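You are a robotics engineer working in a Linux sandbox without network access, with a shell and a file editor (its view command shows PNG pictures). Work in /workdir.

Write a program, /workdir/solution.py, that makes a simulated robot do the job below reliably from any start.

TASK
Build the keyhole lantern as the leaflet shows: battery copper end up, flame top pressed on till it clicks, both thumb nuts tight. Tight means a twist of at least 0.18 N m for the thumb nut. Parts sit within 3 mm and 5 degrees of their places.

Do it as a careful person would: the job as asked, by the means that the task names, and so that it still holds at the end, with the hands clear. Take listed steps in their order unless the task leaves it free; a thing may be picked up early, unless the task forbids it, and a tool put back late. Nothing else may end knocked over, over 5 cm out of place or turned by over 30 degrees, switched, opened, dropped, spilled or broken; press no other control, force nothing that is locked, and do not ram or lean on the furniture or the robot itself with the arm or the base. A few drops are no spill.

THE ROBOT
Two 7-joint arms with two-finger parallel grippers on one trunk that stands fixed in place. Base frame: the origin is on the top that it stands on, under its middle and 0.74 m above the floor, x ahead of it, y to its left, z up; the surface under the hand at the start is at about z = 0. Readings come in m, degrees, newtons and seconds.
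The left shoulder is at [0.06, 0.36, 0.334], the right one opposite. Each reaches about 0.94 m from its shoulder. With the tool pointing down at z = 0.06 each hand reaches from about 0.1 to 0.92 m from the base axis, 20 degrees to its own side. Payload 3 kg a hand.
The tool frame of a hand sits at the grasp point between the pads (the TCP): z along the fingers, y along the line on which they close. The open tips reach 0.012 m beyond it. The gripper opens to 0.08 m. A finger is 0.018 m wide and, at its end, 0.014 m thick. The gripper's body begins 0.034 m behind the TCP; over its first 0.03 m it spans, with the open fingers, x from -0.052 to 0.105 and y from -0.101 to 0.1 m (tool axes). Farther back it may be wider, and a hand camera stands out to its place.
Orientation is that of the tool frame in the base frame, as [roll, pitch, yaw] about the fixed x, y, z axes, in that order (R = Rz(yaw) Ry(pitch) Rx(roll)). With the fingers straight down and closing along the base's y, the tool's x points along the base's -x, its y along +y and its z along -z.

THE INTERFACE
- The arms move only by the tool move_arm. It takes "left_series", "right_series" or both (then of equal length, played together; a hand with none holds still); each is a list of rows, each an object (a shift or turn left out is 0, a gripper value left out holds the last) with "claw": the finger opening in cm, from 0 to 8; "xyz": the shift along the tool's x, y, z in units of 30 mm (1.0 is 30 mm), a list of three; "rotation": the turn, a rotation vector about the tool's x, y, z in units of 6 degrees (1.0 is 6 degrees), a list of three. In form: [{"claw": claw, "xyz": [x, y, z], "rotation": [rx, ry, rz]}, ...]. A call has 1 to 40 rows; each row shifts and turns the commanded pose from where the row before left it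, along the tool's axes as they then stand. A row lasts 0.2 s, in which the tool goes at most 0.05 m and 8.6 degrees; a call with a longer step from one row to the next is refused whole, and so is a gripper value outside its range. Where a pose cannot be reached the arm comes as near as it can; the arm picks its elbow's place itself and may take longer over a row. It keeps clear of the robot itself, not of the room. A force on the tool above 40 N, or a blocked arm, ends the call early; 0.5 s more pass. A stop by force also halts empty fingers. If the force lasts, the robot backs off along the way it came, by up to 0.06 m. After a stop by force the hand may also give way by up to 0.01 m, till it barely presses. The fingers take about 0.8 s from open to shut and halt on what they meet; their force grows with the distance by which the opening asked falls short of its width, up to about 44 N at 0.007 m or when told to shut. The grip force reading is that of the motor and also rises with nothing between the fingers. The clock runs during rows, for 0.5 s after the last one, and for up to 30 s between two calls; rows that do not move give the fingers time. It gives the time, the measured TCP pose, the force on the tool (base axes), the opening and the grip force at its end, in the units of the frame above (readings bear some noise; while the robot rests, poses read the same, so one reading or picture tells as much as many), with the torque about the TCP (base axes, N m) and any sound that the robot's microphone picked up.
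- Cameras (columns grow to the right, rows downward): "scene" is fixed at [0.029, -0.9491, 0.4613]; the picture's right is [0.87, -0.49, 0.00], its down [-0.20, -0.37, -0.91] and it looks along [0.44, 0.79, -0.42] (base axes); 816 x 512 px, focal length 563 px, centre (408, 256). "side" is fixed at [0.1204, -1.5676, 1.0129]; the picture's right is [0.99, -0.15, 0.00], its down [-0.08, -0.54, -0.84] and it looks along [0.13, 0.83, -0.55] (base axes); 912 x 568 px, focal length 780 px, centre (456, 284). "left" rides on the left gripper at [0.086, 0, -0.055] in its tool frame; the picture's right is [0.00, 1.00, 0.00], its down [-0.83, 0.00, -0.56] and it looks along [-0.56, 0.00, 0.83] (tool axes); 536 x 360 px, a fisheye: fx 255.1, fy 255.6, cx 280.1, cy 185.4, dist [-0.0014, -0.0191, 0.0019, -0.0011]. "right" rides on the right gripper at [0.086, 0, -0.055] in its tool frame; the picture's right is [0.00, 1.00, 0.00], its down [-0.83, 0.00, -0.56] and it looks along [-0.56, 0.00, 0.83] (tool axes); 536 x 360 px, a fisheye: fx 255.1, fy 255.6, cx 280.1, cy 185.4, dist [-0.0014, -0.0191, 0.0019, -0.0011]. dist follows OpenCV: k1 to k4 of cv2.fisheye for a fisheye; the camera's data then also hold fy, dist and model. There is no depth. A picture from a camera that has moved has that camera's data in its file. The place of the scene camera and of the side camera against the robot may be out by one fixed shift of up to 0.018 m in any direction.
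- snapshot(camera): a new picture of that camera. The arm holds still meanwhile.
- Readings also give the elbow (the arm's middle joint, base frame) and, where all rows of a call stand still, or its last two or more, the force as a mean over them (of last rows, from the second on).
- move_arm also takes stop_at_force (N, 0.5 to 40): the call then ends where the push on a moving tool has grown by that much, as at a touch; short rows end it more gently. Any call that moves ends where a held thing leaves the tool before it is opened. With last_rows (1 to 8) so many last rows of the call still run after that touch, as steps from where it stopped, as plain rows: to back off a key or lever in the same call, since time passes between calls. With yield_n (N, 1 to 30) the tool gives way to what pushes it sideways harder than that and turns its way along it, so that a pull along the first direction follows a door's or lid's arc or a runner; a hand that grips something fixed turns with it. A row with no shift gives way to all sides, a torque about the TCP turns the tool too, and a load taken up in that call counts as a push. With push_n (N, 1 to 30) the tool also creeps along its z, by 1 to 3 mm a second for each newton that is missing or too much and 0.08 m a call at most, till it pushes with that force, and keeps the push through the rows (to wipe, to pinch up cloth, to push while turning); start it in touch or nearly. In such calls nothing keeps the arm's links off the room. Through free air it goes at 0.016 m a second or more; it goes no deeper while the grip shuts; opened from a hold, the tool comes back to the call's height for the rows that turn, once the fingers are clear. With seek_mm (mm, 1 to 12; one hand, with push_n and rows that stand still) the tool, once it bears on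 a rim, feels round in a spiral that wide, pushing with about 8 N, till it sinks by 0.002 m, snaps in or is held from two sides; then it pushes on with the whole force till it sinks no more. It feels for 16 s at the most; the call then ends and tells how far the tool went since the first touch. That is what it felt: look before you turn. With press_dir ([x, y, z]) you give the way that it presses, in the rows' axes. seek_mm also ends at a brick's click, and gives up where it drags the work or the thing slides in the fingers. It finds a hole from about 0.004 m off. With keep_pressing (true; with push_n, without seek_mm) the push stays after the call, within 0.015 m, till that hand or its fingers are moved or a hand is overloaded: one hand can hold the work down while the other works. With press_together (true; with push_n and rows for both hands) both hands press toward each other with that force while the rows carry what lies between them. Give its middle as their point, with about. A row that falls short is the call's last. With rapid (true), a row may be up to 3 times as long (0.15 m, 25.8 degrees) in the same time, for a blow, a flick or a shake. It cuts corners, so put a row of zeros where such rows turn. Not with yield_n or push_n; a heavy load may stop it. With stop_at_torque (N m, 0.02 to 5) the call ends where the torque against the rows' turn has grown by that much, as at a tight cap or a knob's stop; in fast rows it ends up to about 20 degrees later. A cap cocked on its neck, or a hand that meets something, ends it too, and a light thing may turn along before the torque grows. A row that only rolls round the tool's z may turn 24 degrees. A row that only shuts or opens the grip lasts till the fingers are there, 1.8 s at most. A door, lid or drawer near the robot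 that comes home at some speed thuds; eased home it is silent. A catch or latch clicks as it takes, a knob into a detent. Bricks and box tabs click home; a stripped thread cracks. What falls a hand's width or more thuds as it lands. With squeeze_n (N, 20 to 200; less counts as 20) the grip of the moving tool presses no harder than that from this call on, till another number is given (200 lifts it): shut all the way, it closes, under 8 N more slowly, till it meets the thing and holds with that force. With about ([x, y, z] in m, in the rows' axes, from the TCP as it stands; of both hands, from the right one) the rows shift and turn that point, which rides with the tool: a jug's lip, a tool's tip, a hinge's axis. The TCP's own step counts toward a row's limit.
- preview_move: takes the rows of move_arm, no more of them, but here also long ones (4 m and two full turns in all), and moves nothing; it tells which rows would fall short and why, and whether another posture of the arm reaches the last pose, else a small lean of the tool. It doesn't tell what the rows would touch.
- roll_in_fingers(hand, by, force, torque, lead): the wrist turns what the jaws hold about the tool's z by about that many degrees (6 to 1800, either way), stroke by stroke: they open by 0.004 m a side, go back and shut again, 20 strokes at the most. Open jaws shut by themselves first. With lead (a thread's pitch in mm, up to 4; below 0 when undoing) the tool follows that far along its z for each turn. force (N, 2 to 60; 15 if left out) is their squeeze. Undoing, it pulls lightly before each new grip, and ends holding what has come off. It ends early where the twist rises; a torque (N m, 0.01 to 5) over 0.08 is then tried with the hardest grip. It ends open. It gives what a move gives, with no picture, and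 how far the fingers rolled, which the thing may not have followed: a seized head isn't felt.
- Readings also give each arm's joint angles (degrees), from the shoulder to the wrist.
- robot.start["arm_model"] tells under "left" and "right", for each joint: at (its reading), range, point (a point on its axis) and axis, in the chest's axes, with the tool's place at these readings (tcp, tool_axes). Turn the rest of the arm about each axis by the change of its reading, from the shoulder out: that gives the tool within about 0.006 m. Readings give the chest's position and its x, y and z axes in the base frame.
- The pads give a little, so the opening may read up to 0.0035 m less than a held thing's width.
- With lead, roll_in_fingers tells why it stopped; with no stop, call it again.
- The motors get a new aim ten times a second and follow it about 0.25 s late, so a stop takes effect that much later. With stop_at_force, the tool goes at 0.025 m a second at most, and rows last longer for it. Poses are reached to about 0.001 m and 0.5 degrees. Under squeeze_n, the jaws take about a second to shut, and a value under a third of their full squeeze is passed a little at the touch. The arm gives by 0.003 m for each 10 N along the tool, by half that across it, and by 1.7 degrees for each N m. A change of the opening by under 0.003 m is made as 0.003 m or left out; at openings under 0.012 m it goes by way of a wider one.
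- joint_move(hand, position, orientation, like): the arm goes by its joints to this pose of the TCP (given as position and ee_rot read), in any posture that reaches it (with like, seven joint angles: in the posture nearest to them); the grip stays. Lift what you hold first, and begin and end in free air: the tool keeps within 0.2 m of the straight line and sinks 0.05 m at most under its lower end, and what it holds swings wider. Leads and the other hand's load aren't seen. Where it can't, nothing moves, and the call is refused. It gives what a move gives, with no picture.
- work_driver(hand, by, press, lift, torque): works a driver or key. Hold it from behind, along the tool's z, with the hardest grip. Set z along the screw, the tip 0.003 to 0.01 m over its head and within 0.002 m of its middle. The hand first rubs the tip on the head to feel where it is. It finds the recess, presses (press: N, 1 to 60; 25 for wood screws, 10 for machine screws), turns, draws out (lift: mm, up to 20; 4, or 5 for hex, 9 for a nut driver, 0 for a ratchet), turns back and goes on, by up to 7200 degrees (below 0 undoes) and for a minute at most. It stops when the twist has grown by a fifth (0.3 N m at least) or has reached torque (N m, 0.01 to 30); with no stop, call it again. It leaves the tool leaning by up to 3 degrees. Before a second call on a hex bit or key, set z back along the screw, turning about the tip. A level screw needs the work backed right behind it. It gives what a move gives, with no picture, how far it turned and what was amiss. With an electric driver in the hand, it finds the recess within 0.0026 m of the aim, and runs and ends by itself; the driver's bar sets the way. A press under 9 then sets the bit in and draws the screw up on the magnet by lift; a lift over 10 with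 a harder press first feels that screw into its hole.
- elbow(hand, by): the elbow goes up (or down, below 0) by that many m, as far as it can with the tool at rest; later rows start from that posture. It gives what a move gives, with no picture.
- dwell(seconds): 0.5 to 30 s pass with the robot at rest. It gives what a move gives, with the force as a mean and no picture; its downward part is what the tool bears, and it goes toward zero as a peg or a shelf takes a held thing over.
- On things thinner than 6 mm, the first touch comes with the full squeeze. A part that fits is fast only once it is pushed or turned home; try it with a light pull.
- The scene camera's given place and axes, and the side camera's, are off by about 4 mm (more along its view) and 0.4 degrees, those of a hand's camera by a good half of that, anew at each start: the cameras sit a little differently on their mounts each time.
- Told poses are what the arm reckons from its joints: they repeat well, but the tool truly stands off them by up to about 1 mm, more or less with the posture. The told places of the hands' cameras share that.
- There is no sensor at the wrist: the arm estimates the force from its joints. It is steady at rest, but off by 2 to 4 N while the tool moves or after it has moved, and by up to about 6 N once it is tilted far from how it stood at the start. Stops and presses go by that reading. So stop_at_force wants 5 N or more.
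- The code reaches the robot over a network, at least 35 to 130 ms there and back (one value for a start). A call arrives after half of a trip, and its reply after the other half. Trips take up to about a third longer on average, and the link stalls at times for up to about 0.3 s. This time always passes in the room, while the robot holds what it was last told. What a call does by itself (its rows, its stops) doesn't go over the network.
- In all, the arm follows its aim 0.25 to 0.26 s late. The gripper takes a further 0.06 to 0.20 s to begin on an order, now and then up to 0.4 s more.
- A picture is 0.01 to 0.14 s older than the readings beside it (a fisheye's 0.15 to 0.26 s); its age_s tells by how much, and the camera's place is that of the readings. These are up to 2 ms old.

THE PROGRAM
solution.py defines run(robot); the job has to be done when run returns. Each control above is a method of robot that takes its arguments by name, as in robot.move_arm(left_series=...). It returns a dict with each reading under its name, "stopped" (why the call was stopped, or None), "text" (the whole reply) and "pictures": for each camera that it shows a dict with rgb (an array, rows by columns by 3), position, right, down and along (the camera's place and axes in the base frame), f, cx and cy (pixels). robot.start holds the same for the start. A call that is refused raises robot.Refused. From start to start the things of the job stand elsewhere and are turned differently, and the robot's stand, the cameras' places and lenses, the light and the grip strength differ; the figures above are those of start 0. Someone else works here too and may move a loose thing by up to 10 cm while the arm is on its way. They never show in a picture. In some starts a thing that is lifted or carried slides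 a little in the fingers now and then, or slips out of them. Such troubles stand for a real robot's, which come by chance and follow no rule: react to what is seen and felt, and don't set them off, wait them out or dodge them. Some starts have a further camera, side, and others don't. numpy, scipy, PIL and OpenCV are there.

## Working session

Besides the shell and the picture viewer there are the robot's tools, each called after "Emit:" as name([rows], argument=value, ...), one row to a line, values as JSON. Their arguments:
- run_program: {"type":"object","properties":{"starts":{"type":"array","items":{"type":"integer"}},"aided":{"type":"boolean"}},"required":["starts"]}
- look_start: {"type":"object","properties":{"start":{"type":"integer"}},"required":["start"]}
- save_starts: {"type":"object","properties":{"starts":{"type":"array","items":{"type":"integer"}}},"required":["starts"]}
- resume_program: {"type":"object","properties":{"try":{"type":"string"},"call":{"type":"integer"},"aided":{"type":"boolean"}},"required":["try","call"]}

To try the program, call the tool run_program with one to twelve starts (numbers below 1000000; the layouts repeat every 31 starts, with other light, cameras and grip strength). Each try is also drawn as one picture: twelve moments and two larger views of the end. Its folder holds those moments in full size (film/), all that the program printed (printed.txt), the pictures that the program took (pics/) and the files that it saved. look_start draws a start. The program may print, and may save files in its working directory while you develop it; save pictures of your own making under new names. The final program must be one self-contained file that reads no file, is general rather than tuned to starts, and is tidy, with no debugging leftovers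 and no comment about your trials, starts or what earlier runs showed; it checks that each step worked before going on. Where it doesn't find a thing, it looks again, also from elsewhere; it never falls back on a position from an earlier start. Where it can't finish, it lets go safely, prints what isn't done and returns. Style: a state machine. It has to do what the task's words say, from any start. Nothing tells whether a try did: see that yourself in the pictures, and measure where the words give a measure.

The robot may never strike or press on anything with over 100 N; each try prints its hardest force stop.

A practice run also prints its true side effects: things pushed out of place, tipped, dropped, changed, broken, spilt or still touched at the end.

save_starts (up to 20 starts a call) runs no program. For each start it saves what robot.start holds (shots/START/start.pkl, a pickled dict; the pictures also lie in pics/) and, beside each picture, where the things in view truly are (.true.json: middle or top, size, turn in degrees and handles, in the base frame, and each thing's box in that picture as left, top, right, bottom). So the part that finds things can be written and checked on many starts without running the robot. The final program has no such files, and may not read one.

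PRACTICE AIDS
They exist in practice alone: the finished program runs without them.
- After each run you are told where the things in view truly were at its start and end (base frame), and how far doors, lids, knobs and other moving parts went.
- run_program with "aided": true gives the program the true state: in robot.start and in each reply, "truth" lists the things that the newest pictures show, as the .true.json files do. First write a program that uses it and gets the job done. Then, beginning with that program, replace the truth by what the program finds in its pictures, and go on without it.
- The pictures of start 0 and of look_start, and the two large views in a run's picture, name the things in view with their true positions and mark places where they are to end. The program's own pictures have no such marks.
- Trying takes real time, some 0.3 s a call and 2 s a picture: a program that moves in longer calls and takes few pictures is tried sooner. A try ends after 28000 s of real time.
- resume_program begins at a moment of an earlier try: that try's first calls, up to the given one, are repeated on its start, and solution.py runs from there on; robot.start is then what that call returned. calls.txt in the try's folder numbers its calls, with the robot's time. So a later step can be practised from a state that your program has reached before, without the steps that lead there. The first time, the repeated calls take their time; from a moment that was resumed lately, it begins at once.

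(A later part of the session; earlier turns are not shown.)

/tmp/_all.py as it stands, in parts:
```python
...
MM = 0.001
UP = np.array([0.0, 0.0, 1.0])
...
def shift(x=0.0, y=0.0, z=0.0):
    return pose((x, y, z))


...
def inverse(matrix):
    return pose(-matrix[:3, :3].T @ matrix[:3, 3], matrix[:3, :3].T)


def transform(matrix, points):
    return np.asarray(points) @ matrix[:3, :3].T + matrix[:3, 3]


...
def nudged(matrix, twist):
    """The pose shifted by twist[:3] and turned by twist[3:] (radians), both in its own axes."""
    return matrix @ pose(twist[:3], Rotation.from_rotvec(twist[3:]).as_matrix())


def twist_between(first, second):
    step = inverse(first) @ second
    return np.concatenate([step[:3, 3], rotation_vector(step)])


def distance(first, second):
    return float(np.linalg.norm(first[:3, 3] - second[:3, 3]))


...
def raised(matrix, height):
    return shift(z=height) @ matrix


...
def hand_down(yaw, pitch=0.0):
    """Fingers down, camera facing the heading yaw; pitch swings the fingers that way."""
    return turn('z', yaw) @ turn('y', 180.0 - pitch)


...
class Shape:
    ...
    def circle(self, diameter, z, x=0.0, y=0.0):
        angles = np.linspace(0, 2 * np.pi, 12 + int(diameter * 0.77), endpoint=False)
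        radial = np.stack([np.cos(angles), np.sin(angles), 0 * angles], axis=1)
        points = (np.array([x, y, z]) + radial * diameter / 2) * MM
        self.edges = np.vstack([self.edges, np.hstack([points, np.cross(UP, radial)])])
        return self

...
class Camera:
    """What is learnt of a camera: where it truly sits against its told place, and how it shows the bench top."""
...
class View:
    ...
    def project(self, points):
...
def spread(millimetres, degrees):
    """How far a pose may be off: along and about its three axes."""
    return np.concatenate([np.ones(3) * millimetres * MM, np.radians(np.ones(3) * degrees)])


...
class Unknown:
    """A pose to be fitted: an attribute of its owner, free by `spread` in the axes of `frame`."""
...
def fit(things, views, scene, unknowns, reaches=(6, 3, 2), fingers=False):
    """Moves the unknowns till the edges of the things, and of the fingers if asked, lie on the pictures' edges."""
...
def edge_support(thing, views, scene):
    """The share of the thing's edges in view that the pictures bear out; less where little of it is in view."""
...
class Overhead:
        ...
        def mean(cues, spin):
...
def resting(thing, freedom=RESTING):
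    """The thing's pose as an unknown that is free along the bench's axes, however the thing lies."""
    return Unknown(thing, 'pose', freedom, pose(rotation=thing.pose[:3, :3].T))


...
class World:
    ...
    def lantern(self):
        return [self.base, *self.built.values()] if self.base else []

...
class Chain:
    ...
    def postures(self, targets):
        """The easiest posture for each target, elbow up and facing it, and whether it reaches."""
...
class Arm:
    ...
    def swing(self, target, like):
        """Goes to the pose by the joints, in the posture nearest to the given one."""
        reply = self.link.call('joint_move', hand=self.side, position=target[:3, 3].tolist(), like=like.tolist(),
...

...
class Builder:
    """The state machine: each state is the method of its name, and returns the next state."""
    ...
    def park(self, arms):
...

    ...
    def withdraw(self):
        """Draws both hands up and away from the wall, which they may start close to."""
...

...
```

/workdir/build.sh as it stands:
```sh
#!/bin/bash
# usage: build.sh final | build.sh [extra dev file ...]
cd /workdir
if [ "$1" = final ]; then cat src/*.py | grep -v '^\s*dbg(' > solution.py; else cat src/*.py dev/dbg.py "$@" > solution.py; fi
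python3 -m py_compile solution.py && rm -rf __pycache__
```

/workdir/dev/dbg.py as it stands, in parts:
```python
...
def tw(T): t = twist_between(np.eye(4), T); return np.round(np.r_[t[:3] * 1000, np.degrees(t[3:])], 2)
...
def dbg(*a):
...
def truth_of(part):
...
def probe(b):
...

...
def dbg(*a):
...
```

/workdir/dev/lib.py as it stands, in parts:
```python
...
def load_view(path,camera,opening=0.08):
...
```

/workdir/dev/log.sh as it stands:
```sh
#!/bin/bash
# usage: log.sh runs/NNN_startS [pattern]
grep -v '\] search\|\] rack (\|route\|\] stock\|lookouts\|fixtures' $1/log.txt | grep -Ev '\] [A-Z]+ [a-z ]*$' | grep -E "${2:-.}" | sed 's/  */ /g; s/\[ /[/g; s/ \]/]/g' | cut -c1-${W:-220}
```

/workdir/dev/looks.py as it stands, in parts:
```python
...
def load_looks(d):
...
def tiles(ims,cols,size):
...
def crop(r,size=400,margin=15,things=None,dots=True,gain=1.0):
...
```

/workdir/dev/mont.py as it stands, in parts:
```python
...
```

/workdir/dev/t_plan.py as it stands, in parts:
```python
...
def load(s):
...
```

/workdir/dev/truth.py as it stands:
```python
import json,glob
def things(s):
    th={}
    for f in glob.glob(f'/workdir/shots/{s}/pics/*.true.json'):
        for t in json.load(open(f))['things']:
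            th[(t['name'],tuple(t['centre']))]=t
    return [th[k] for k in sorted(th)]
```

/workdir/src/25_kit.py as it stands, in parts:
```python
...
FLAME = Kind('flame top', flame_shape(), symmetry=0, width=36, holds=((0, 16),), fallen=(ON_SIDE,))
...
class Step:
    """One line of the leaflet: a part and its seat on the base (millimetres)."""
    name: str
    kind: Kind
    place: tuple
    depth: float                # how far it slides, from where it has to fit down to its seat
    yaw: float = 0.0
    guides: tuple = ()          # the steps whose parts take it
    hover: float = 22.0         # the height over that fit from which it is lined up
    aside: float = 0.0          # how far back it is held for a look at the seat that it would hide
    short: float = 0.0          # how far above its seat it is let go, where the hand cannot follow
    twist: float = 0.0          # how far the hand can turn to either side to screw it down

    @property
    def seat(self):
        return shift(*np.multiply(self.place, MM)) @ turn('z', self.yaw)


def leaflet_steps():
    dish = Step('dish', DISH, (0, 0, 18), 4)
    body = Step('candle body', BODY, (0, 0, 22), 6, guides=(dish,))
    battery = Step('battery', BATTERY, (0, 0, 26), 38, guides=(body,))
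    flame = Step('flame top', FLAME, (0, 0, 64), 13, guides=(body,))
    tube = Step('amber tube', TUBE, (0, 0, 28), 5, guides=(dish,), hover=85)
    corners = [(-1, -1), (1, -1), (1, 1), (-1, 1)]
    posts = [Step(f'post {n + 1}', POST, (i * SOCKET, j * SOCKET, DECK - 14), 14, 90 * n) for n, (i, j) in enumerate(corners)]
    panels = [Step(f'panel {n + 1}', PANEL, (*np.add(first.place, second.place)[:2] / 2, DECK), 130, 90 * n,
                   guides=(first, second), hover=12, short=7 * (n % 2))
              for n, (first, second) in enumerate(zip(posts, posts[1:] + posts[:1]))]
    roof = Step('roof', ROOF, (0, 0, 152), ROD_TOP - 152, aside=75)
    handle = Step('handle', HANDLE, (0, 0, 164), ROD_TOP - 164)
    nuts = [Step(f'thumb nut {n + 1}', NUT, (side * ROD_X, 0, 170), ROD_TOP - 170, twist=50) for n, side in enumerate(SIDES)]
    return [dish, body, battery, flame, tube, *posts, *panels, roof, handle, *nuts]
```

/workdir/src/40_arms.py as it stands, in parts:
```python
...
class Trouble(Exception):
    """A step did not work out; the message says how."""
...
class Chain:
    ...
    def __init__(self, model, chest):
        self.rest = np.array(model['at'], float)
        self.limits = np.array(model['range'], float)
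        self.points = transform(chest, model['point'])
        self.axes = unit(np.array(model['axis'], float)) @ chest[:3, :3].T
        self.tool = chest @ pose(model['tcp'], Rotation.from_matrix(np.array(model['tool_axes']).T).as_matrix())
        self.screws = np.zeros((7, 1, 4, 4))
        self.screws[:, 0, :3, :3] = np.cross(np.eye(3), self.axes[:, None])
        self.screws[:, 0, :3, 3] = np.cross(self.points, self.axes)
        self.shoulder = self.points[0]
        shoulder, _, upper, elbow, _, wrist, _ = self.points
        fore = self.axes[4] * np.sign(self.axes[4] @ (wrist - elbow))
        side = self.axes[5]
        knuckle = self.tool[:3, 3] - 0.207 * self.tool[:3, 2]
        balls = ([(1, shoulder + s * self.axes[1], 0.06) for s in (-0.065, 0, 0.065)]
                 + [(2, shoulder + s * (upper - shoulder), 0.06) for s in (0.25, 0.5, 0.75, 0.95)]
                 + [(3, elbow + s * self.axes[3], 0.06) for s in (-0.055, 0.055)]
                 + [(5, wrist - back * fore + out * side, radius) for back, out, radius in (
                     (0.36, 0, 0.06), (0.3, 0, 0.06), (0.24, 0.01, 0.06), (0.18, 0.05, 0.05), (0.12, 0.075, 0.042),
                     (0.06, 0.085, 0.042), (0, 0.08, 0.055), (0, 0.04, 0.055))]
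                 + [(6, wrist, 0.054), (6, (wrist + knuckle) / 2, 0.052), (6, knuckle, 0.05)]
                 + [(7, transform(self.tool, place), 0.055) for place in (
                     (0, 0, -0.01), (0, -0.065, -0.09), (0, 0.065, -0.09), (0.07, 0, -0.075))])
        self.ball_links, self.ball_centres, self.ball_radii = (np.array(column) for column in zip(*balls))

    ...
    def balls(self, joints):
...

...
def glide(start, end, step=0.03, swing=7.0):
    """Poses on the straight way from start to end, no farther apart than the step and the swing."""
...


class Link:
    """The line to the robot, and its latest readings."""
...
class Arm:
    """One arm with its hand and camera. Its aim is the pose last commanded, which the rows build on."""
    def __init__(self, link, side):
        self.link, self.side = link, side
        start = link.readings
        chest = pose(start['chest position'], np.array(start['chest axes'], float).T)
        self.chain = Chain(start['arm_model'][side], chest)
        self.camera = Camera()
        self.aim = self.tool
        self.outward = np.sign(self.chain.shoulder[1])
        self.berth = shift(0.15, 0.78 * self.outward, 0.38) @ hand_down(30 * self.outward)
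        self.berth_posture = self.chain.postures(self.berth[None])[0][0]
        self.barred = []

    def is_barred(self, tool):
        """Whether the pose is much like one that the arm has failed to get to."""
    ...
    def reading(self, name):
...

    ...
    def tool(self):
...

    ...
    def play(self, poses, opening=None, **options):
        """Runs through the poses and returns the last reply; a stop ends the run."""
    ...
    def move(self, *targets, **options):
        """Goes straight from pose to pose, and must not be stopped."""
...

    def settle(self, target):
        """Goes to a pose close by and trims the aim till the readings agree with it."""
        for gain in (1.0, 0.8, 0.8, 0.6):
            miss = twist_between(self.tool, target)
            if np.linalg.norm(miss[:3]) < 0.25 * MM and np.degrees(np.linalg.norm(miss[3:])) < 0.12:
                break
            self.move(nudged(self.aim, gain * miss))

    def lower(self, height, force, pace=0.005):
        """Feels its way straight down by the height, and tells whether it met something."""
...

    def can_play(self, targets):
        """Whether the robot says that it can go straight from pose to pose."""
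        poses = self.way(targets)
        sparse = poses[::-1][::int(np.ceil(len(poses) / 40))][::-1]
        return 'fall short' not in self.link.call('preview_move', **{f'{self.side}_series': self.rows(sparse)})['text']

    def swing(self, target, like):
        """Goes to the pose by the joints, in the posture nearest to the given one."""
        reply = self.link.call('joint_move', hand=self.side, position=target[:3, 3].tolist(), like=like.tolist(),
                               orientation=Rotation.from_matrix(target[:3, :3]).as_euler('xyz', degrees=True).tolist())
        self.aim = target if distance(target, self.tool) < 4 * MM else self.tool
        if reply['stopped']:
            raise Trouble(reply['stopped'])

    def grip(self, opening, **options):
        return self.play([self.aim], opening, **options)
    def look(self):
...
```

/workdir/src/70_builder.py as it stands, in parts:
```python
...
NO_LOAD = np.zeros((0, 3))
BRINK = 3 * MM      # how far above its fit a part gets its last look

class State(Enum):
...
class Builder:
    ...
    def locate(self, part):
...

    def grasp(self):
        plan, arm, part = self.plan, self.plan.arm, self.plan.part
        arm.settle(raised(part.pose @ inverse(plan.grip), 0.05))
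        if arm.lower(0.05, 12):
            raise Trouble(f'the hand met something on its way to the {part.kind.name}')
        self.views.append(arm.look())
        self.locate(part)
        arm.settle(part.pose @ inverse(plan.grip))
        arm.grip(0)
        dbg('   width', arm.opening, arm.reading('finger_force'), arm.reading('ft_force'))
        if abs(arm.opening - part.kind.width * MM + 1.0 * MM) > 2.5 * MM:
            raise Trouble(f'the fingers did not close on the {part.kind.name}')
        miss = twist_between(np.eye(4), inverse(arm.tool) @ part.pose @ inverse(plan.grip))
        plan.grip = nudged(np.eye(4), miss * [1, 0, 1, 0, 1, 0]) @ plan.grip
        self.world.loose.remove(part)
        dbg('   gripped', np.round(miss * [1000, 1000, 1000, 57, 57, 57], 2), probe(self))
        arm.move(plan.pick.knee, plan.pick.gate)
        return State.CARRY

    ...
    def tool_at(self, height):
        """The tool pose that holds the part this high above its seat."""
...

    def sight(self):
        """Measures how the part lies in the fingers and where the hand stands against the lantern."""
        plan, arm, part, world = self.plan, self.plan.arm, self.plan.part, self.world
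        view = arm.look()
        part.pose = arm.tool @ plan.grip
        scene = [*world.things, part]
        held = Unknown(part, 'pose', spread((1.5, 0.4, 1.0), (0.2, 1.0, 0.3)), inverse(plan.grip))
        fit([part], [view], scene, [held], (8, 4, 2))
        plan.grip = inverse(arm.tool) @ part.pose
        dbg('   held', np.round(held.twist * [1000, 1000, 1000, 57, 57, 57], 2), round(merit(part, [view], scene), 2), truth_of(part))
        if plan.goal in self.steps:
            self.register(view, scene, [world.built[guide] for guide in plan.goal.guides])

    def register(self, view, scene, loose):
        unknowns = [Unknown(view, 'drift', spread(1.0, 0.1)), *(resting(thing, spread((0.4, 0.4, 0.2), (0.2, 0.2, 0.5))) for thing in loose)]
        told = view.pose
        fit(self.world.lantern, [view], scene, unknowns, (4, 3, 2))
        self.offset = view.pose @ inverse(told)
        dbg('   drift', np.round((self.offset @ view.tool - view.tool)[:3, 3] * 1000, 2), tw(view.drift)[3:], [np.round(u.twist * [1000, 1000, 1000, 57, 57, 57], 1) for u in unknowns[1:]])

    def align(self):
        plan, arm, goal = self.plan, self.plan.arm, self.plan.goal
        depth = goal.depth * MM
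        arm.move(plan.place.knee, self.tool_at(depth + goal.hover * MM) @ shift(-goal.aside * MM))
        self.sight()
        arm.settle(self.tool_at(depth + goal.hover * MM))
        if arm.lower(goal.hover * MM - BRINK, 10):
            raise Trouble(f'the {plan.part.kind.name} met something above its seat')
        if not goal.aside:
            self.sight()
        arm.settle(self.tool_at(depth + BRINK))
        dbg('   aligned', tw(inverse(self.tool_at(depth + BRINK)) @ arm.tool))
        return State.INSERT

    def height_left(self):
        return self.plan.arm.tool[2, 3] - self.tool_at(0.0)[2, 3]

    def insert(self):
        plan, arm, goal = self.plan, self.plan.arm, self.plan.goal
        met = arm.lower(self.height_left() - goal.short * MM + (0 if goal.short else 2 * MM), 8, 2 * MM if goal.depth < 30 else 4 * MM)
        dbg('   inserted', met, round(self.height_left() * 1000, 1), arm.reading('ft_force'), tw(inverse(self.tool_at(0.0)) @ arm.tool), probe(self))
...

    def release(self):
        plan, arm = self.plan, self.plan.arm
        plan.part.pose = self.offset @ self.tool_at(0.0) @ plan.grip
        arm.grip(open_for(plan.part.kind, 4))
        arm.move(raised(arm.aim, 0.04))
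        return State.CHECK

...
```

View /tmp/o.png

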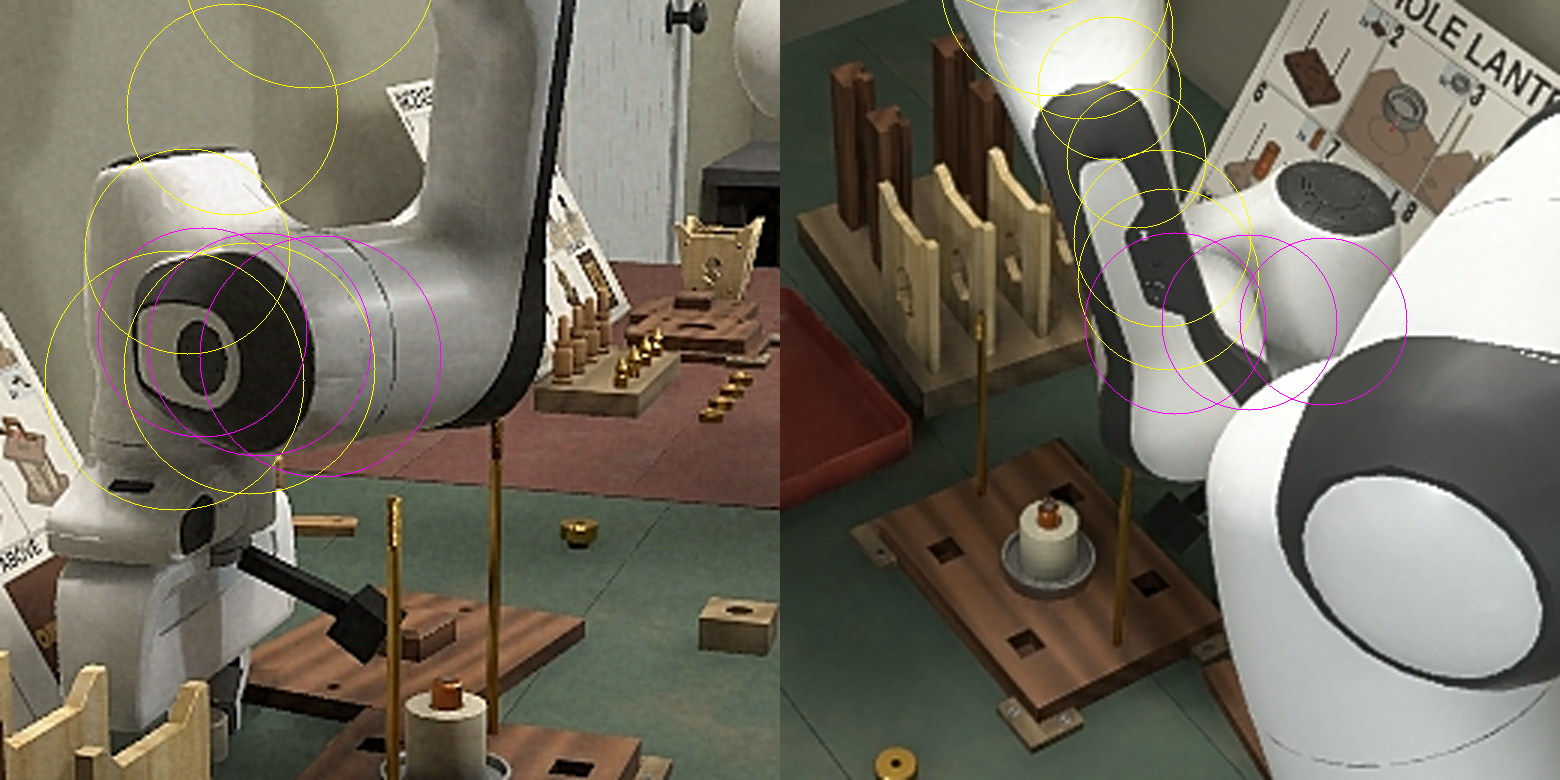

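```bash
cd /workdir && sed -i 's/^        side = self.axes\[5\]$/        side = -self.axes[5]/' src/40_arms.py && cat > /tmp/t.py <<'E'
exec(open('/workdir/dev/lib.py').read())
import pickle
ims=[]
for stf,f,c0,sz in (('runs/014_start3/state.pkl',sorted(glob.glob('runs/014_start3/pics/*scene.png'))[-1],(0.38,0.08,0.25),320),('shots/0/start.pkl','shots/0/pics/000_side.png',(0.35,-0.1,0.45),500)):
    st=pickle.load(open(stf,'rb'))
    class R: start=st
    link=Link(R); v=load_view(f,Camera()); im=cv2.imread(f)
    z=700/sz; c=v.project(np.array(c0)).astype(int); x0,y0=max(c[0]-sz//2,0),max(c[1]-sz//2,0)
    im=cv2.resize(im[y0:y0+sz,x0:x0+sz],(700,700),interpolation=cv2.INTER_CUBIC)
    for side in ('left','right'):
        arm=Arm(link,side); B=arm.chain.balls(arm.joints)[0]; print(side,arm.chain.axes[5].round(2),arm.chain.rest)
        for l,c,r in zip(arm.chain.ball_links,B,arm.chain.ball_radii):
            d=transform(inverse(v.pose),c)[2]
            if l in(5,6) and d>0.2:
                p=(v.project(c)-[x0,y0])*z
                cv2.circle(im,tuple(p.astype(int)),int(r/d*v.focal[0]*z),(0,255,255) if l==5 else (255,0,255),1)
    ims.append(im)
cv2.imwrite('/tmp/o.png',np.hstack(ims))
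E
python3 /tmp/t.py
```

```text
left [-0.01  1.   -0.  ] [  2.2  -55.3  -10.09 164.58  -8.79  70.51  -0.64]
right [0. 1. 0.] [ -0.49   0.92   0.45 131.97  -0.01  47.11  -0.03]
left [0.35 0.94 0.  ] [ 10.98   5.8    8.81 120.28  -1.11  54.04  20.35]
right [-0.08  1.    0.  ] [  1.45 -15.05   4.12 140.99   1.36  54.05   4.69]
```

View /tmp/o.png

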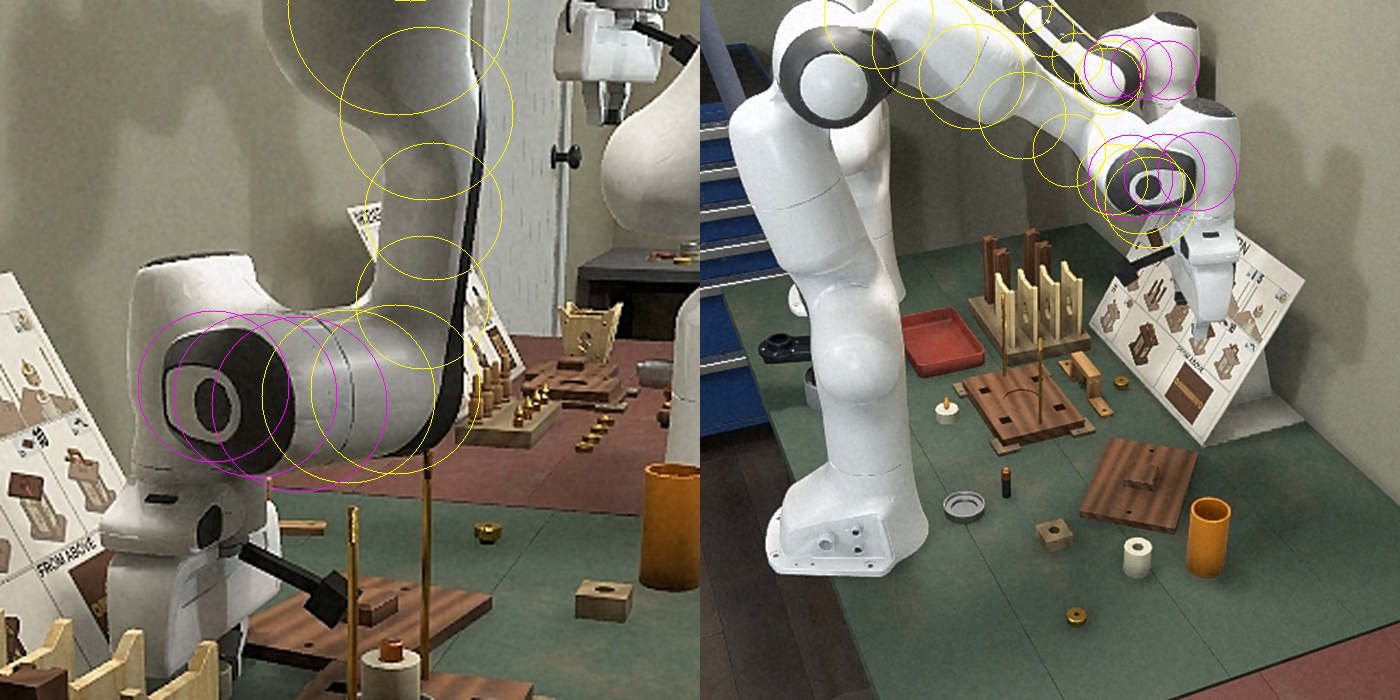

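```bash
cd /workdir && python3 - <<'E'
def sub(path, old, new, count=1):
    s=open(path).read(); assert old in s, (path, old); open(path,'w').write(s.replace(old,new,count))
p='src/40_arms.py'
sub(p,"        side = -self.axes[5]\n","        inward = -np.sign(shoulder[1]) * self.axes[5]\n")
sub(p,"out * side, radius","out * inward, radius")
s=open(p).read()
a=s.index("    def settle(self, target):"); b=s.index("    def can_play")
s=s[:a]+'''    def lower(self, height, force, pace=5 * MM):
        """Feels its way straight down by the height, and tells whether it met something."""
        poses = glide(self.aim, raised(self.aim, -height), pace)
        return bool(self.play(poses, stop_at_force=force)['stopped'])

    def sink(self, target, legs, point=(0, 0, 0)):
        """Feels its way down to the target, and tells whether it met something.

        After each leg the aim is trimmed against the joints' friction, so that the point of the tool arrives true.
        """
        heights = np.linspace(self.tool[2, 3] - target[2, 3], 0, legs + 1)
        for left, height in reversed(list(enumerate(heights[::-1]))[:-1]):
            goal = raised(target, height)
            if self.play(glide(self.aim, shift(*self.trim[:3]) @ nudged(goal, self.trim * [0, 0, 0, 1, 1, 1]), 5 * MM),
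                         stop_at_force=10)['stopped']:
                return True
            spin = twist_between(self.tool, goal)[3:] * (left >= 2)
            miss = transform(goal, point) - transform(nudged(self.tool, [0, 0, 0, *spin]), point)
            dbg('      leg', np.round((transform(goal, point) - transform(self.tool, point)) * 1000, 2), tw(inverse(self.tool) @ goal)[3:])
            self.trim += 0.8 * np.concatenate([miss, spin])
        return False

'''+s[b:]
s=s.replace("        self.barred = []\n","        self.barred = []\n        self.trim = np.zeros(6)\n")
s=s.replace('''            raise Trouble(reply['stopped'])

    def grip''','''            raise Trouble(reply['stopped'])

    def grip''')
s=s.replace('''        self.aim = target if distance(target, self.tool) < 4 * MM else self.tool
''','''        self.aim = target if distance(target, self.tool) < 4 * MM else self.tool
        self.trim = np.zeros(6)
''')
open(p,'w').write(s)

p='src/70_builder.py'
s=open(p).read()
a=s.index("    def grasp(self):"); b=s.index("        arm.grip(0)")
s=s[:a]+'''    def grasp(self):
        plan, arm, part = self.plan, self.plan.arm, self.plan.part
        arm.move(raised(part.pose @ inverse(plan.grip), 0.045))
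        if arm.sink(raised(part.pose @ inverse(plan.grip), 4 * MM), 2):
            raise Trouble(f'the hand met something on its way to the {part.kind.name}')
        self.views.append(arm.look())
        self.locate(part)
        if arm.sink(part.pose @ inverse(plan.grip), 2):
            raise Trouble(f'the hand met something on its way to the {part.kind.name}')
'''+s[b:]
a=s.index("    def sight(self):"); b=s.index("    def release(self):")
s=s[:a]+'''    def sight(self):
        """Measures how the part lies in the fingers and where the hand stands against the lantern."""
        plan, arm, part, world = self.plan, self.plan.arm, self.plan.part, self.world
        view = arm.look()
        part.pose = arm.tool @ plan.grip
        scene = [*world.things, part]
        slipped = copy(part)
        held = Unknown(slipped, 'pose', spread((1.5, 0.1, 1.5), (0.1, 1.0, 0.1)), inverse(plan.grip))
        fit([slipped], [view], world.things, [held], (8, 4, 2))
        before, after = (edge_support(thing, [view], world.things) for thing in (part, slipped))
        dbg('   held', np.round(held.twist * [1000, 1000, 1000, 57, 57, 57], 2), round(before, 2), round(after, 2), truth_of(part))
        if after > before + 0.15:
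            part.pose = slipped.pose
            plan.grip = inverse(arm.tool) @ part.pose
        if plan.goal in self.steps:
            self.register(view, scene, [world.built[guide] for guide in plan.goal.guides])

    def register(self, view, scene, loose):
        unknowns = [Unknown(view, 'drift', spread(1.0, 0.1)), *(resting(thing, spread((0.4, 0.4, 0.2), (0.2, 0.2, 0.5))) for thing in loose)]
        told = view.pose
        fit(self.world.lantern, [view], scene, unknowns, (4, 3, 2))
        self.offset = view.pose @ inverse(told)
        dbg('   drift', np.round((self.offset @ view.tool - view.tool)[:3, 3] * 1000, 2), tw(view.drift)[3:], [np.round(u.twist * [1000, 1000, 1000, 57, 57, 57], 1) for u in unknowns[1:]])

    def align(self):
        plan, arm, goal = self.plan, self.plan.arm, self.plan.goal
        depth, foot = goal.depth * MM, plan.grip[:3, 3]
        arm.move(plan.place.knee, self.tool_at(depth + goal.hover * MM) @ shift(-goal.aside * MM))
        self.sight()
        arm.move(self.tool_at(depth + goal.hover * MM))
        met = arm.sink(self.tool_at(depth + 3 * BRINK), 3, foot)
        if not met and not goal.aside:
            self.sight()
        if met or arm.sink(self.tool_at(depth + BRINK), 2, foot):
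            raise Trouble(f'the {plan.part.kind.name} met something above its seat')
        return State.INSERT

    def height_left(self):
        return self.plan.arm.tool[2, 3] - self.tool_at(0.0)[2, 3]

    def insert(self):
        plan, arm, goal = self.plan, self.plan.arm, self.plan.goal
        for x, y in FEELERS:
            if x or y:
                arm.move(raised(arm.aim, (goal.depth + 12) * MM - self.height_left()))
                self.sight()
                arm.sink(shift(x * MM, y * MM) @ self.tool_at(goal.depth * MM + BRINK), 3, plan.grip[:3, 3])
            met = arm.lower(self.height_left() - goal.short * MM + (0 if goal.short else 2 * MM), 8, 2 * MM if goal.depth < 30 else 4 * MM)
            dbg('   inserted', (x, y), met, round(self.height_left() * 1000, 1), arm.reading('ft_force'), tw(inverse(self.tool_at(0.0)) @ arm.tool), probe(self))
            if goal.twist:
                return State.SCREW
            if self.height_left() < (goal.short + goal.slack) * MM:
                return State.PRESS if goal.kind is FLAME and goal in self.steps else State.RELEASE
        raise Trouble(f'the {goal.name} does not go in')

    def press(self):
        arm = self.plan.arm
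        reply = arm.play([arm.aim] * 10, push_n=28, press_dir=(arm.aim[:3, :3].T @ -UP).tolist())
        dbg('   pressed', round(self.height_left() * 1000, 1), arm.reading('ft_force'), reply.get('heard'))
        arm.aim = arm.tool
        return State.RELEASE

    def screw(self):
        raise Trouble('not yet')

'''+s[b:]
s=s.replace("BRINK = 3 * MM ","FEELERS = ((0, 0), (0.01, 0), (1.3, 0), (0, 1.3), (-1.3, 0), (0, -1.3))\nBRINK = 3 * MM ")
open(p,'w').write(s)
p='src/25_kit.py'
sub(p,"    twist: float = 0.0 ","    slack: float = 2.0          # how far above its seat it may stop and yet be in\n    twist: float = 0.0 ")
sub(p,"guides=(body,))\n    tube","guides=(body,), slack=6)\n    tube")
sub(p,"hover=12,","hover=18,")
E
./build.sh
```

```text
(no output)
```

Emit:
run_program(starts=[6], aided=true)

```text
start 6: the program ran to its end; ended at 657 s after 529 calls; force stops 0; side effects: ln panel0 is still touched; picture: runs/015_start6/film.png
truly, at the start (base frame, m): grooved post middle [0.392, 0.371, 0.084], turned -95.0 degrees; lantern panel middle [0.357, 0.234, 0.072], turned -95.0 degrees; grooved post middle [0.471, 0.364, 0.084], turned -95.0 degrees; lantern panel middle [0.398, 0.231, 0.072], turned -95.0 degrees; grooved post middle [0.386, 0.311, 0.084], turned -95.0 degrees; lantern panel middle [0.44, 0.227, 0.072], turned -95.0 degrees; grooved post middle [0.466, 0.304, 0.084], turned -95.0 degrees; lantern panel middle [0.482, 0.223, 0.072], turned -95.0 degrees; candle dish middle [0.161, 0.069, 0.008], turned 37.0 degrees; candle body middle [0.147, -0.244, 0.021], turned 149.0 degrees; battery middle [0.336, -0.227, 0.025], turned 105.0 degrees; amber tube middle [0.135, -0.02, 0.049], turned -90.0 degrees;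 lantern roof middle [0.462, -0.413, 0.015], turned 37.0 degrees; lantern handle middle [0.452, -0.042, 0.027], turned 96.0 degrees; flame top middle [0.208, -0.203, 0.02], turned -1.0 degrees; thumb nut middle [0.293, -0.333, 0.009], turned -82.0 degrees
truly, at the end (base frame, m): grooved post middle [0.362, -0.043, 0.08], turned 91.0 degrees; lantern panel middle [0.361, -0.02, 0.215], turned -87.0 degrees; grooved post middle [0.268, -0.044, 0.08], turned 0.0 degrees; lantern panel middle [0.398, 0.231, 0.072], turned -95.0 degrees; grooved post middle [0.361, 0.051, 0.08], turned -180.0 degrees; lantern panel middle [0.44, 0.227, 0.072], turned -95.0 degrees; grooved post middle [0.267, 0.05, 0.08], turned -89.0 degrees; lantern panel middle [0.482, 0.223, 0.072], turned -95.0 degrees; candle dish middle [0.315, 0.003, 0.026], turned 23.0 degrees; candle body middle [0.315, 0.004, 0.043], turned 28.0 degrees; amber tube middle [0.316, 0.004, 0.077], turned -150.0 degrees; lantern roof middle [0.462, -0.413, 0.015], turned 37.0 degrees; lantern handle middle [0.58, 0.54, 0.027], turned 180.0 degrees; flame top middle [0.315, 0.004, 0.084], turned 80.0 degrees; thumb nut middle [0.293, -0.333, 0.009], turned -82.0 degrees; thumb nut middle [0.245, -0.127, 0.009], turned 65.0 degrees
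insert: the panel 1 does not go in
```

```bash
cd /workdir && W=150 bash dev/log.sh runs/015_start6 'plan|inserted|pressed|checked|said|refused' | cut -d' ' -f1,3- | head -42; echo; W=150 bash dev/log.sh runs/015_start6 | awk '/plan post 4/,0' | cut -d' ' -f1,3- | head -64
```

```text
[40 plan dish left (161.0,68.4,17.3) yaw 75.0 lean 180.0 7.2
[75 inserted (0, 0) True 0.1 [0.6 -0.3 -1.7] [0.74 -0.02 -0.07 0.2 -0.14 0.08] probe [-0.51 0.01 -0.11 -0.08 0.15 0.] 0.83 TRUE-est [0. 0.4 0.1]
[79 checked [-0.37 -0.18 0.28 -0.02 -0.14 0.] 0.86 TRUE-est [0.5 0.6 0.1] yaw 142.6 tilt 0 z [0.018, 0.033]
[80 plan candle body left (146.6,-244.2,38.1) yaw 60.0 lean 165.0 4.6
[112 inserted (0, 0) True 1.4 [-0.6 2.3 1.8] [-1.32 -0.39 -1.07 -0.35 1.12 0.16] probe [0.94 0.17 -0.34 0.02 -1.32 -0.01] 0.79 TRUE-est [0.1 -1.
[116 checked [0.41 0.08 0.63 0.02 0.07 -0.] 0.78 TRUE-est [0.8 -0.6 -0.5] yaw -91.4 tilt 0 z [0.022, 0.064]
[117 plan battery left (335.1,-227.5,52.1) yaw 0.0 lean 180.0 3.5
[149 inserted (0, 0) False 0.4 [0.6 1.2 4.5] [0.51 -0.2 -0.36 -0.04 0.44 -0.09] probe [0.01 0.28 -0.09 -0. -0.13 0.] 0.24 TRUE-est [-0.3 0.1 -0.
[153 checked [-0.17 0.11 -0.09 0.01 -0.02 -0.] 0.71 TRUE-est [0.8 -0.4 -0.2] yaw -77.4 tilt 0 z [0.026, 0.077]
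[154 plan flame top left (207.5,-203.2,15.7) yaw 60.0 lean 180.0 1.4
[186 inserted (0, 0) False 0.1 [0.9 -0.3 4.] [-0.14 -0.2 -0.06 -0.03 -0.4 -0.24] probe [-0.42 0.07 -0.12 0.03 0.04 0.] 0.75 TRUE-est [-0.4 0.8 0
[187 said: move_arm heard: snap
[187 pressed -4.2 [1.4 2.4 27.7] snap
[191 checked [0.81 0.31 -0.08 0.03 -0.02 0.] 0.73 TRUE-est [0.9 0.2 -0.] yaw 124.6 tilt 0 z [0.064, 0.104]
[192 plan amber tube right (134.3,-21.0,89.9) yaw -0.0 lean 180.0 1.5
[228 inserted (0, 0) True 5.9 [-0.9 -0.4 0.1] [-0.01 0.13 -5.93 -0.11 -0.17 0.31] probe [0.03 0.28 -0.06 -0.09 0.07 -0.] 0.74 TRUE-est [0. 0.1 -
[237 inserted (0.01, 0) True 5.8 [-0.7 0.3 0.9] [0.07 -0.22 -5.83 -0.1 -0.16 -0.3] probe [-0.2 0.48 0.13 -0.11 0.02 -0.] 0.74 TRUE-est [-0.2 0. 
[246 inserted (1.3, 0) True 1.1 [-1.5 -0.4 1.] [0.64 -1.41 -1.15 -0.16 0.05 0.31] probe [0.52 0.36 0.06 -0.08 0.13 -0.] 0.73 TRUE-est [0.2 0.1 -
[250 checked [-0.39 -0.82 0.97 0.02 0.17 -0.] 0.76 TRUE-est [1.3 0.1 -0.9] yaw -270.4 tilt 0 z [0.028, 0.126]
[251 plan clear spot left (450.9,-42.7,52.4) yaw 96.1 lean 180.0 1.3
[288 inserted (0, 0) False -0.7 [1.3 1.1 2.3] [-1.22 -0.04 0.76 -0.13 0.25 0.16] probe [0.02 0.03 0.06 0.06 0.94 -0.12] 0.62 TRUE-est [-1.2 -0. 
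[292 checked [0.41 -0.3 -0.17 -0.05 0.36 -0.07] 0.85 TRUE-est [-0.6 0.3 0.7] yaw 180.1 tilt 0 z [0.0, 0.054]
[293 plan post 1 left (391.0,370.4,152.9) yaw 174.8 lean 180.0 0.8
[325 inserted (0, 0) False 0.5 [-0.6 1.1 3.9] [0.67 -0.24 -0.49 0.02 -0.06 0.04] probe [-0.4 0.01 0.01 -0.01 -0.27 -0.02] 0.78 TRUE-est [0.2 -0.
[329 checked [-0.08 0.33 -0.32 -0.19 -0.02 -0.3] 0.76 TRUE-est [1.8 -0.2 0.2] yaw -0.1 tilt 0 z [0.008, 0.152]
[330 plan post 2 right (385.9,310.6,152.9) yaw -95.0 lean 180.0 0.7
[366 inserted (0, 0) False -0.7 [-0.6 0. 3.6] [-0.41 0.15 0.7 -0.15 -0.04 0.16] probe [-1.08 0.02 -0.09 0.11 0.47 0.01] 0.50 TRUE-est [-0.5 -0.6
[370 checked [-0.3 0.23 -0.41 -0. -0.11 0.19] 0.46 TRUE-est [0.5 -0.1 0.3] yaw -0.6 tilt 0 z [0.008, 0.152]
[371 plan post 3 left (465.4,303.6,152.9) yaw 174.7 lean 180.0 0.5
[406 inserted (0, 0) False -0.1 [0. 2. 3.6] [-0.28 0.3 0.09 0.1 0.12 -0.31] probe [-1.12 -0.19 0.28 -0.04 0.38 0.01] 0.67 TRUE-est [-0.3 -0.5 0.
[410 checked [0.12 0.54 -0.26 -0.03 -0.02 0.23] 0.7 TRUE-est [0.3 -0.5 0.2] yaw 0.4 tilt 0 z [0.008, 0.152]
[411 plan post 4 left (470.8,363.6,152.9) yaw 84.2 lean 180.0 0.5
[443 inserted (0, 0) False -0.1 [1.4 1.4 4.2] [-0.12 -0.67 0.1 -0.24 -0.15 0.1] probe [-0.43 -0.01 0.19 0.03 0.39 0.01] 0.67 TRUE-est [-0.7 0.3 
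[447 checked [0.32 -0.33 -0.14 -0.1 -0. 0.13] 0.63 TRUE-est [0.9 -0.4 0.] yaw -0.5 tilt 0 z [0.008, 0.152]
[448 plan panel 1 right (356.2,234.1,127.9) yaw -95.1 lean 180.0 1.3
[484 inserted (0, 0) True 126.9 [-0.1 0. -0.1] [0.61 -0.44 -126.92 0.17 -0.04 0.13] probe [0.05 0.51 0.96 -0.16 0.37 0.29] 0.59 TRUE-est [0.1 -5
[493 inserted (0.01, 0) True 126.5 [-0.8 0.1 -0.4] [0.02 -0.64 -126.47 -0.1 0.13 0.01] probe [0.49 0.27 0.08 0.06 0.23 0.15] 0.44 TRUE-est [-0.5
[502 inserted (1.3, 0) True 123.6 [-1.2 -0.5 0.] [-1.27 -1.94 -123.58 -0.11 0.12 0.16] probe [0.79 0.24 -0.08 0.16 0.36 0.07] 0.37 TRUE-est [-0.
[511 inserted (0, 1.3) True 120.2 [-1.5 0.5 0.5] [-2.53 -0.91 -120.23 -0.01 0.44 -0.4] probe [0.66 0.07 -0.12 0.16 0.31 -0.02] 0.28 TRUE-est [0.
[520 inserted (-1.3, 0) True 122.0 [-0.7 -0.3 -1.2] [-1.18 1.15 -122.04 -0.11 0.12 0.07] probe [0.75 -0.27 -0.04 0.08 0.15 -0.1] 0.15 TRUE-est [
[529 inserted (0, -1.3) True 122.4 [-1.8 -1.2 -0.6] [-0.25 -0.83 -122.42 -0.12 0.13 0.06] probe [0.7 -0.14 -0.09 0.1 0.19 -0.06] 0.17 TRUE-est [

[411 plan post 4 left (470.8,363.6,152.9) yaw 84.2 lean 180.0 0.5
[416 located [0.91 0.46 -0.29 -0.01 0. 1.07] 0.84 TRUE-est [-0.2 1.4 0.4] yaw -0.3 tilt 0 z [0.012, 0.156]
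[418 leg [-0.59 0.11 0.14] [-0.09 0.31 -0.28]
[419 leg [0.31 0.61 -0.21] [-0.09 0.31 -0.28]
[421 located [-0.02 -0.07 0.26 -0.02 0.01 0.04] 0.8 TRUE-est [-0.2 1.4 0.2] yaw -0.3 tilt 0 z [0.012, 0.156]
[422 leg [-0.42 -0.89 0.33] [-0.07 0.32 -0.31]
[423 leg [0.38 0.61 -0.85] [-0.07 0.32 -0.31]
[424 width 0.0238 27.8 [1.9 -1.1 -0.2]
[426 gripped [0.65 0.43 -0.35 -0.07 0.32 0.18] probe [-0.38 0.12 0.23 -0.08 0.37 0.03] 0.74 TRUE-est [0.4 1.3 0.1] yaw -0.5 tilt 0 z [0.012, 0.1
[427 place (267.4,-43.4,148.8) yaw -179.6 lean 179.7 0.1
[432 held [0.05 0.02 0.44 -0.02 1.23 0.01] 0.51 0.61 TRUE-est [-1. 0.4 0.] yaw -0.3 tilt 0 z [0.044, 0.188]
[432 drift [-0.38 0.47 0.14] [0.03 0.01 0.02] []
[434 leg [0.41 0.1 -0.29] [0.03 -0.25 -0.12]
[435 leg [-0.81 -0.29 0.43] [0.23 0.25 -0.12]
[436 leg [0.29 0.21 0.14] [0.23 0.25 -0.12]
[438 held [-0.23 -0.01 0.22 -0. 1.28 0.] 0.54 0.6 TRUE-est [-0.7 0.4 -0.1] yaw -0.3 tilt 1 z [0.031, 0.175]
[438 drift [-0.56 0.47 -0.02] [0.03 0.03 0.01] []
[439 leg [-0.45 -0.02 -0.3] [0.24 0.25 -0.1]
[440 leg [0.25 -0.82 0.] [0.24 0.25 -0.1]
[443 inserted (0, 0) False -0.1 [1.4 1.4 4.2] [-0.12 -0.67 0.1 -0.24 -0.15 0.1] probe [-0.43 -0.01 0.19 0.03 0.39 0.01] 0.67 TRUE-est [-0.7 0.3 
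[447 drift [-0.64 0.38 -0.02] [0.01 0.02 0.] []
[447 checked [0.32 -0.33 -0.14 -0.1 -0. 0.13] 0.63 TRUE-est [0.9 -0.4 0.] yaw -0.5 tilt 0 z [0.008, 0.152]
[448 plan panel 1 right (356.2,234.1,127.9) yaw -95.1 lean 180.0 1.3
[457 located [1.12 0.31 -0.43 -0. 0. 0.18] 0.66 TRUE-est [1. -1.3 0.6] yaw -180.1 tilt 0 z [0.008, 0.136]
[459 leg [0.31 0.56 0.76] [0.21 -0.1 -0.17]
[460 leg [0.01 -0.24 0.03] [0.21 -0.1 -0.17]
[462 located [1.28 -0. -0.54 -0. -0. 0.02] 0.65 TRUE-est [0.9 -2.5 1.1] yaw -180.1 tilt 0 z [0.008, 0.136]
[463 leg [-0.68 -0.37 -0.31] [0.21 -0.1 -0.19]
[464 leg [0.22 0.03 -0.01] [0.21 -0.1 -0.19]
[465 width 0.0067 28.2 [-0.2 -1.1 -0.5]
[467 gripped [-0.14 -0.11 0.01 0.21 -0.1 -0.19] probe [-0.26 0.06 0.09 0.19 -0.35 0.09] 0.71 TRUE-est [0.2 -2.6 1.1] yaw -179.9 tilt 0 z [0.008,
[468 place (360.3,4.0,142.1) yaw -90.4 lean 179.9 0.9
[473 held [0.45 0.08 -0.05 -0.02 -0.21 0.03] 0.51 0.61 TRUE-est [-0.1 -3. 0.6] yaw -179.7 tilt 1 z [0.171, 0.299]
[473 drift [-0.38 0.38 0.11] [0.01 0.01 0.04] [array([0.3, 0. , 0. , -0. , 0.2, -0.]), array([0.1, 0. , -0. , 0. , -0. , 0.])]
[475 leg [-0.09 0.5 0.27] [-0.07 0.01 0.13]
[476 leg [-0. -0.4 -0.55] [-0.17 0.01 0.03]
[477 leg [-0.2 -0.1 0.12] [-0.17 0.01 0.03]
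[479 held [0.01 0.02 0.11 0.02 -0.4 0.01] 0.68 0.71 TRUE-est [0. -2.8 0.9] yaw -180.2 tilt 0 z [0.162, 0.29]
[479 drift [-0.54 0.39 0.06] [-0.02 0.02 0.02] [array([0.1, 0. , 0. , -0. , 0.1, -0.]), array([0., 0., -0., -0., -0., 0.])]
[480 leg [0.22 0.08 -0.11] [-0.07 0.04 -0.13]
[481 leg [0.42 0.29 0.38] [-0.07 -0.06 -0.03]
[482 stopped: stopped in row 4 (right hand): the force on the tool changed by as much as was asked; the commanded pose now l
[484 inserted (0, 0) True 126.9 [-0.1 0. -0.1] [0.61 -0.44 -126.92 0.17 -0.04 0.13] probe [0.05 0.51 0.96 -0.16 0.37 0.29] 0.59 TRUE-est [0.1 -5
[487 held [-1.96 0.11 -0.86 -0.09 0.36 0.08] 0.3 0.53 TRUE-est [-0.6 -5.2 2.] yaw -180.2 tilt 4 z [0.163, 0.296]
[487 drift [-0.39 0.38 -0.07] [-0.01 0.01 0.01] [array([-0. , -0. , -0. , 0. , -0. , 0.1]), array([-0., -0., 0., -0., 0., 0.])]
[488 leg [0.67 -0.49 -0.63] [0.1 0.17 -0.11]
[489 leg [-0.43 -0.88 0.25] [0.1 0.07 -0.01]
[490 leg [-0.03 0.21 -0.78] [0.1 0.17 -0.01]
[491 stopped: stopped in row 4 (right hand): the force on the tool changed by as much as was asked; the commanded pose now l
[493 inserted (0.01, 0) True 126.5 [-0.8 0.1 -0.4] [0.02 -0.64 -126.47 -0.1 0.13 0.01] probe [0.49 0.27 0.08 0.06 0.23 0.15] 0.44 TRUE-est [-0.5
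[496 held [1.02 0.04 2.94 0. 0.95 0.03] 0.43 0.44 TRUE-est [-0.3 -11.1 1.7] yaw -180.1 tilt 8 z [0.161, 0.298]
[496 drift [-0.37 0.24 0.24] [-0.02 0.01 0.01] [array([0.1, 0.1, 0. , -0. , 0.1, -0.]), array([-0.4, -0. , 0. , 0. , -0.2, -0.])]
[497 leg [-0.12 0.49 -0.02] [0.11 -0.12 -0.16]
[498 leg [0.48 -0.31 0.55] [0.11 -0.12 -0.16]
[499 leg [0.08 0.79 0.02] [0.11 -0.12 -0.16]
[500 stopped: stopped in row 5 (right hand): the force on the tool changed by as much as was asked; the commanded pose now l
[502 inserted (1.3, 0) True 123.6 [-1.2 -0.5 0.] [-1.27 -1.94 -123.58 -0.11 0.12 0.16] probe [0.79 0.24 -0.08 0.16 0.36 0.07] 0.37 TRUE-est [-0.
[505 held [0.61 0.01 -0.27 0.04 0.32 0.] 0.25 0.28 TRUE-est [0. -15.7 3.] yaw -179.6 tilt 13 z [0.159, 0.302]
[505 drift [-0.21 0.13 0.3] [-0.01 0.02 0.01] [array([-0., 0., -0., -0., -0., -0.]), array([-0.3, 0. , 0. , -0. , -0.1, -0.1])]
[506 leg [-0.98 0.92 0.05] [-0.39 0.06 0.4]
[507 leg [-0.06 0.26 -0.19] [0.01 -0.14 0.4]
[508 leg [0.04 0.06 0.57] [0.01 -0.14 0.4]
[509 stopped: stopped in row 6 (right hand): the force on the tool changed by as much as was asked; the commanded pose now l
[511 inserted (0, 1.3) True 120.2 [-1.5 0.5 0.5] [-2.53 -0.91 -120.23 -0.01 0.44 -0.4] probe [0.66 0.07 -0.12 0.16 0.31 -0.02] 0.28 TRUE-est [0.
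```

```bash
cd /workdir && cat > dev/x_trim.py <<'E'
def run(robot):
    b = Builder(robot); b.withdraw(); rng = np.random.default_rng(1); out = []
    arm = b.arms[0]; b.park(b.arms[1:])
    foot = np.array([0, 0, 0.13])
    def miss(goal): return np.r_[(transform(goal, [0, 0, 0]) - arm.tool[:3, 3]) * 1000, (transform(goal, foot) - transform(arm.tool, foot))[:2] * 1000]
    for trial in range(8):
        T = shift(0.33 + rng.uniform(-0.05, 0.05), rng.uniform(-0.05, 0.12), 0.30) @ hand_down(rng.uniform(-100, 100))
        q, _ = arm.chain.postures(raised(T, 0.08)[None])
        for mode in ('plain', 'wobble', 'wobble-slow', 'trim'):
            arm.swing(raised(T, 0.08), q[0])
            arm.move(raised(T, 0.018))
            if mode == 'plain':
                arm.lower(0.018, 10); m1 = miss(T); arm.lower(0.004, 10, 0.002); m2 = miss(raised(T, -0.004))
            elif mode.startswith('wobble'):
                n = 12 if mode == 'wobble' else 24
                def wob(k, a): return shift(a * MM * np.cos(k * 2.2), a * MM * np.sin(k * 2.2)) 
                def rot(k, a): return nudged(np.eye(4), np.radians([0, 0, 0, a * np.cos(k * 2.6), a * np.sin(k * 2.6), a * np.cos(k * 3.14)]))
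                arm.play([wob(k, 1.5 * (1 - k / n)) @ raised(T, 0.018 * (1 - k / n)) @ rot(k, 0.8 * (1 - k / n)) for k in range(1, n + 1)], stop_at_force=15)
                m1 = miss(T); arm.lower(0.004, 10, 0.002); m2 = miss(raised(T, -0.004))
            else:
                arm.lower(0.009, 10); e = miss(raised(T, 0.009))
                arm.play(glide(arm.aim, shift(*0.6 * e[3:] * MM) @ T, 0.005), stop_at_force=10); m1 = miss(T); arm.lower(0.004, 10, 0.002); m2 = miss(raised(T, -0.004))
            out.append((mode, m1, m2))
    for mode in ('plain', 'wobble', 'wobble-slow', 'trim'):
        for i in (1, 2):
            M = np.array([o[i] for o in out if o[0] == mode]); print(mode, i, 'mean', M.mean(0).round(2), 'rms', np.sqrt((M ** 2).mean(0)).round(2))
E
./build.sh dev/x_trim.py
cat > /tmp/t.py <<'E'
exec(open('/workdir/dev/looks.py').read())
recs,cams=load_looks('runs/015_start6')
rs=[r for r in recs if 'part' in r and r['part'][1]=='panel' and r['call']>450]
tiles([crop(r,600,40,gain=1.3) for r in (rs[0],rs[1],rs[4])],3,600)
E
python3 /tmp/t.py
```

```text
(no output)
```

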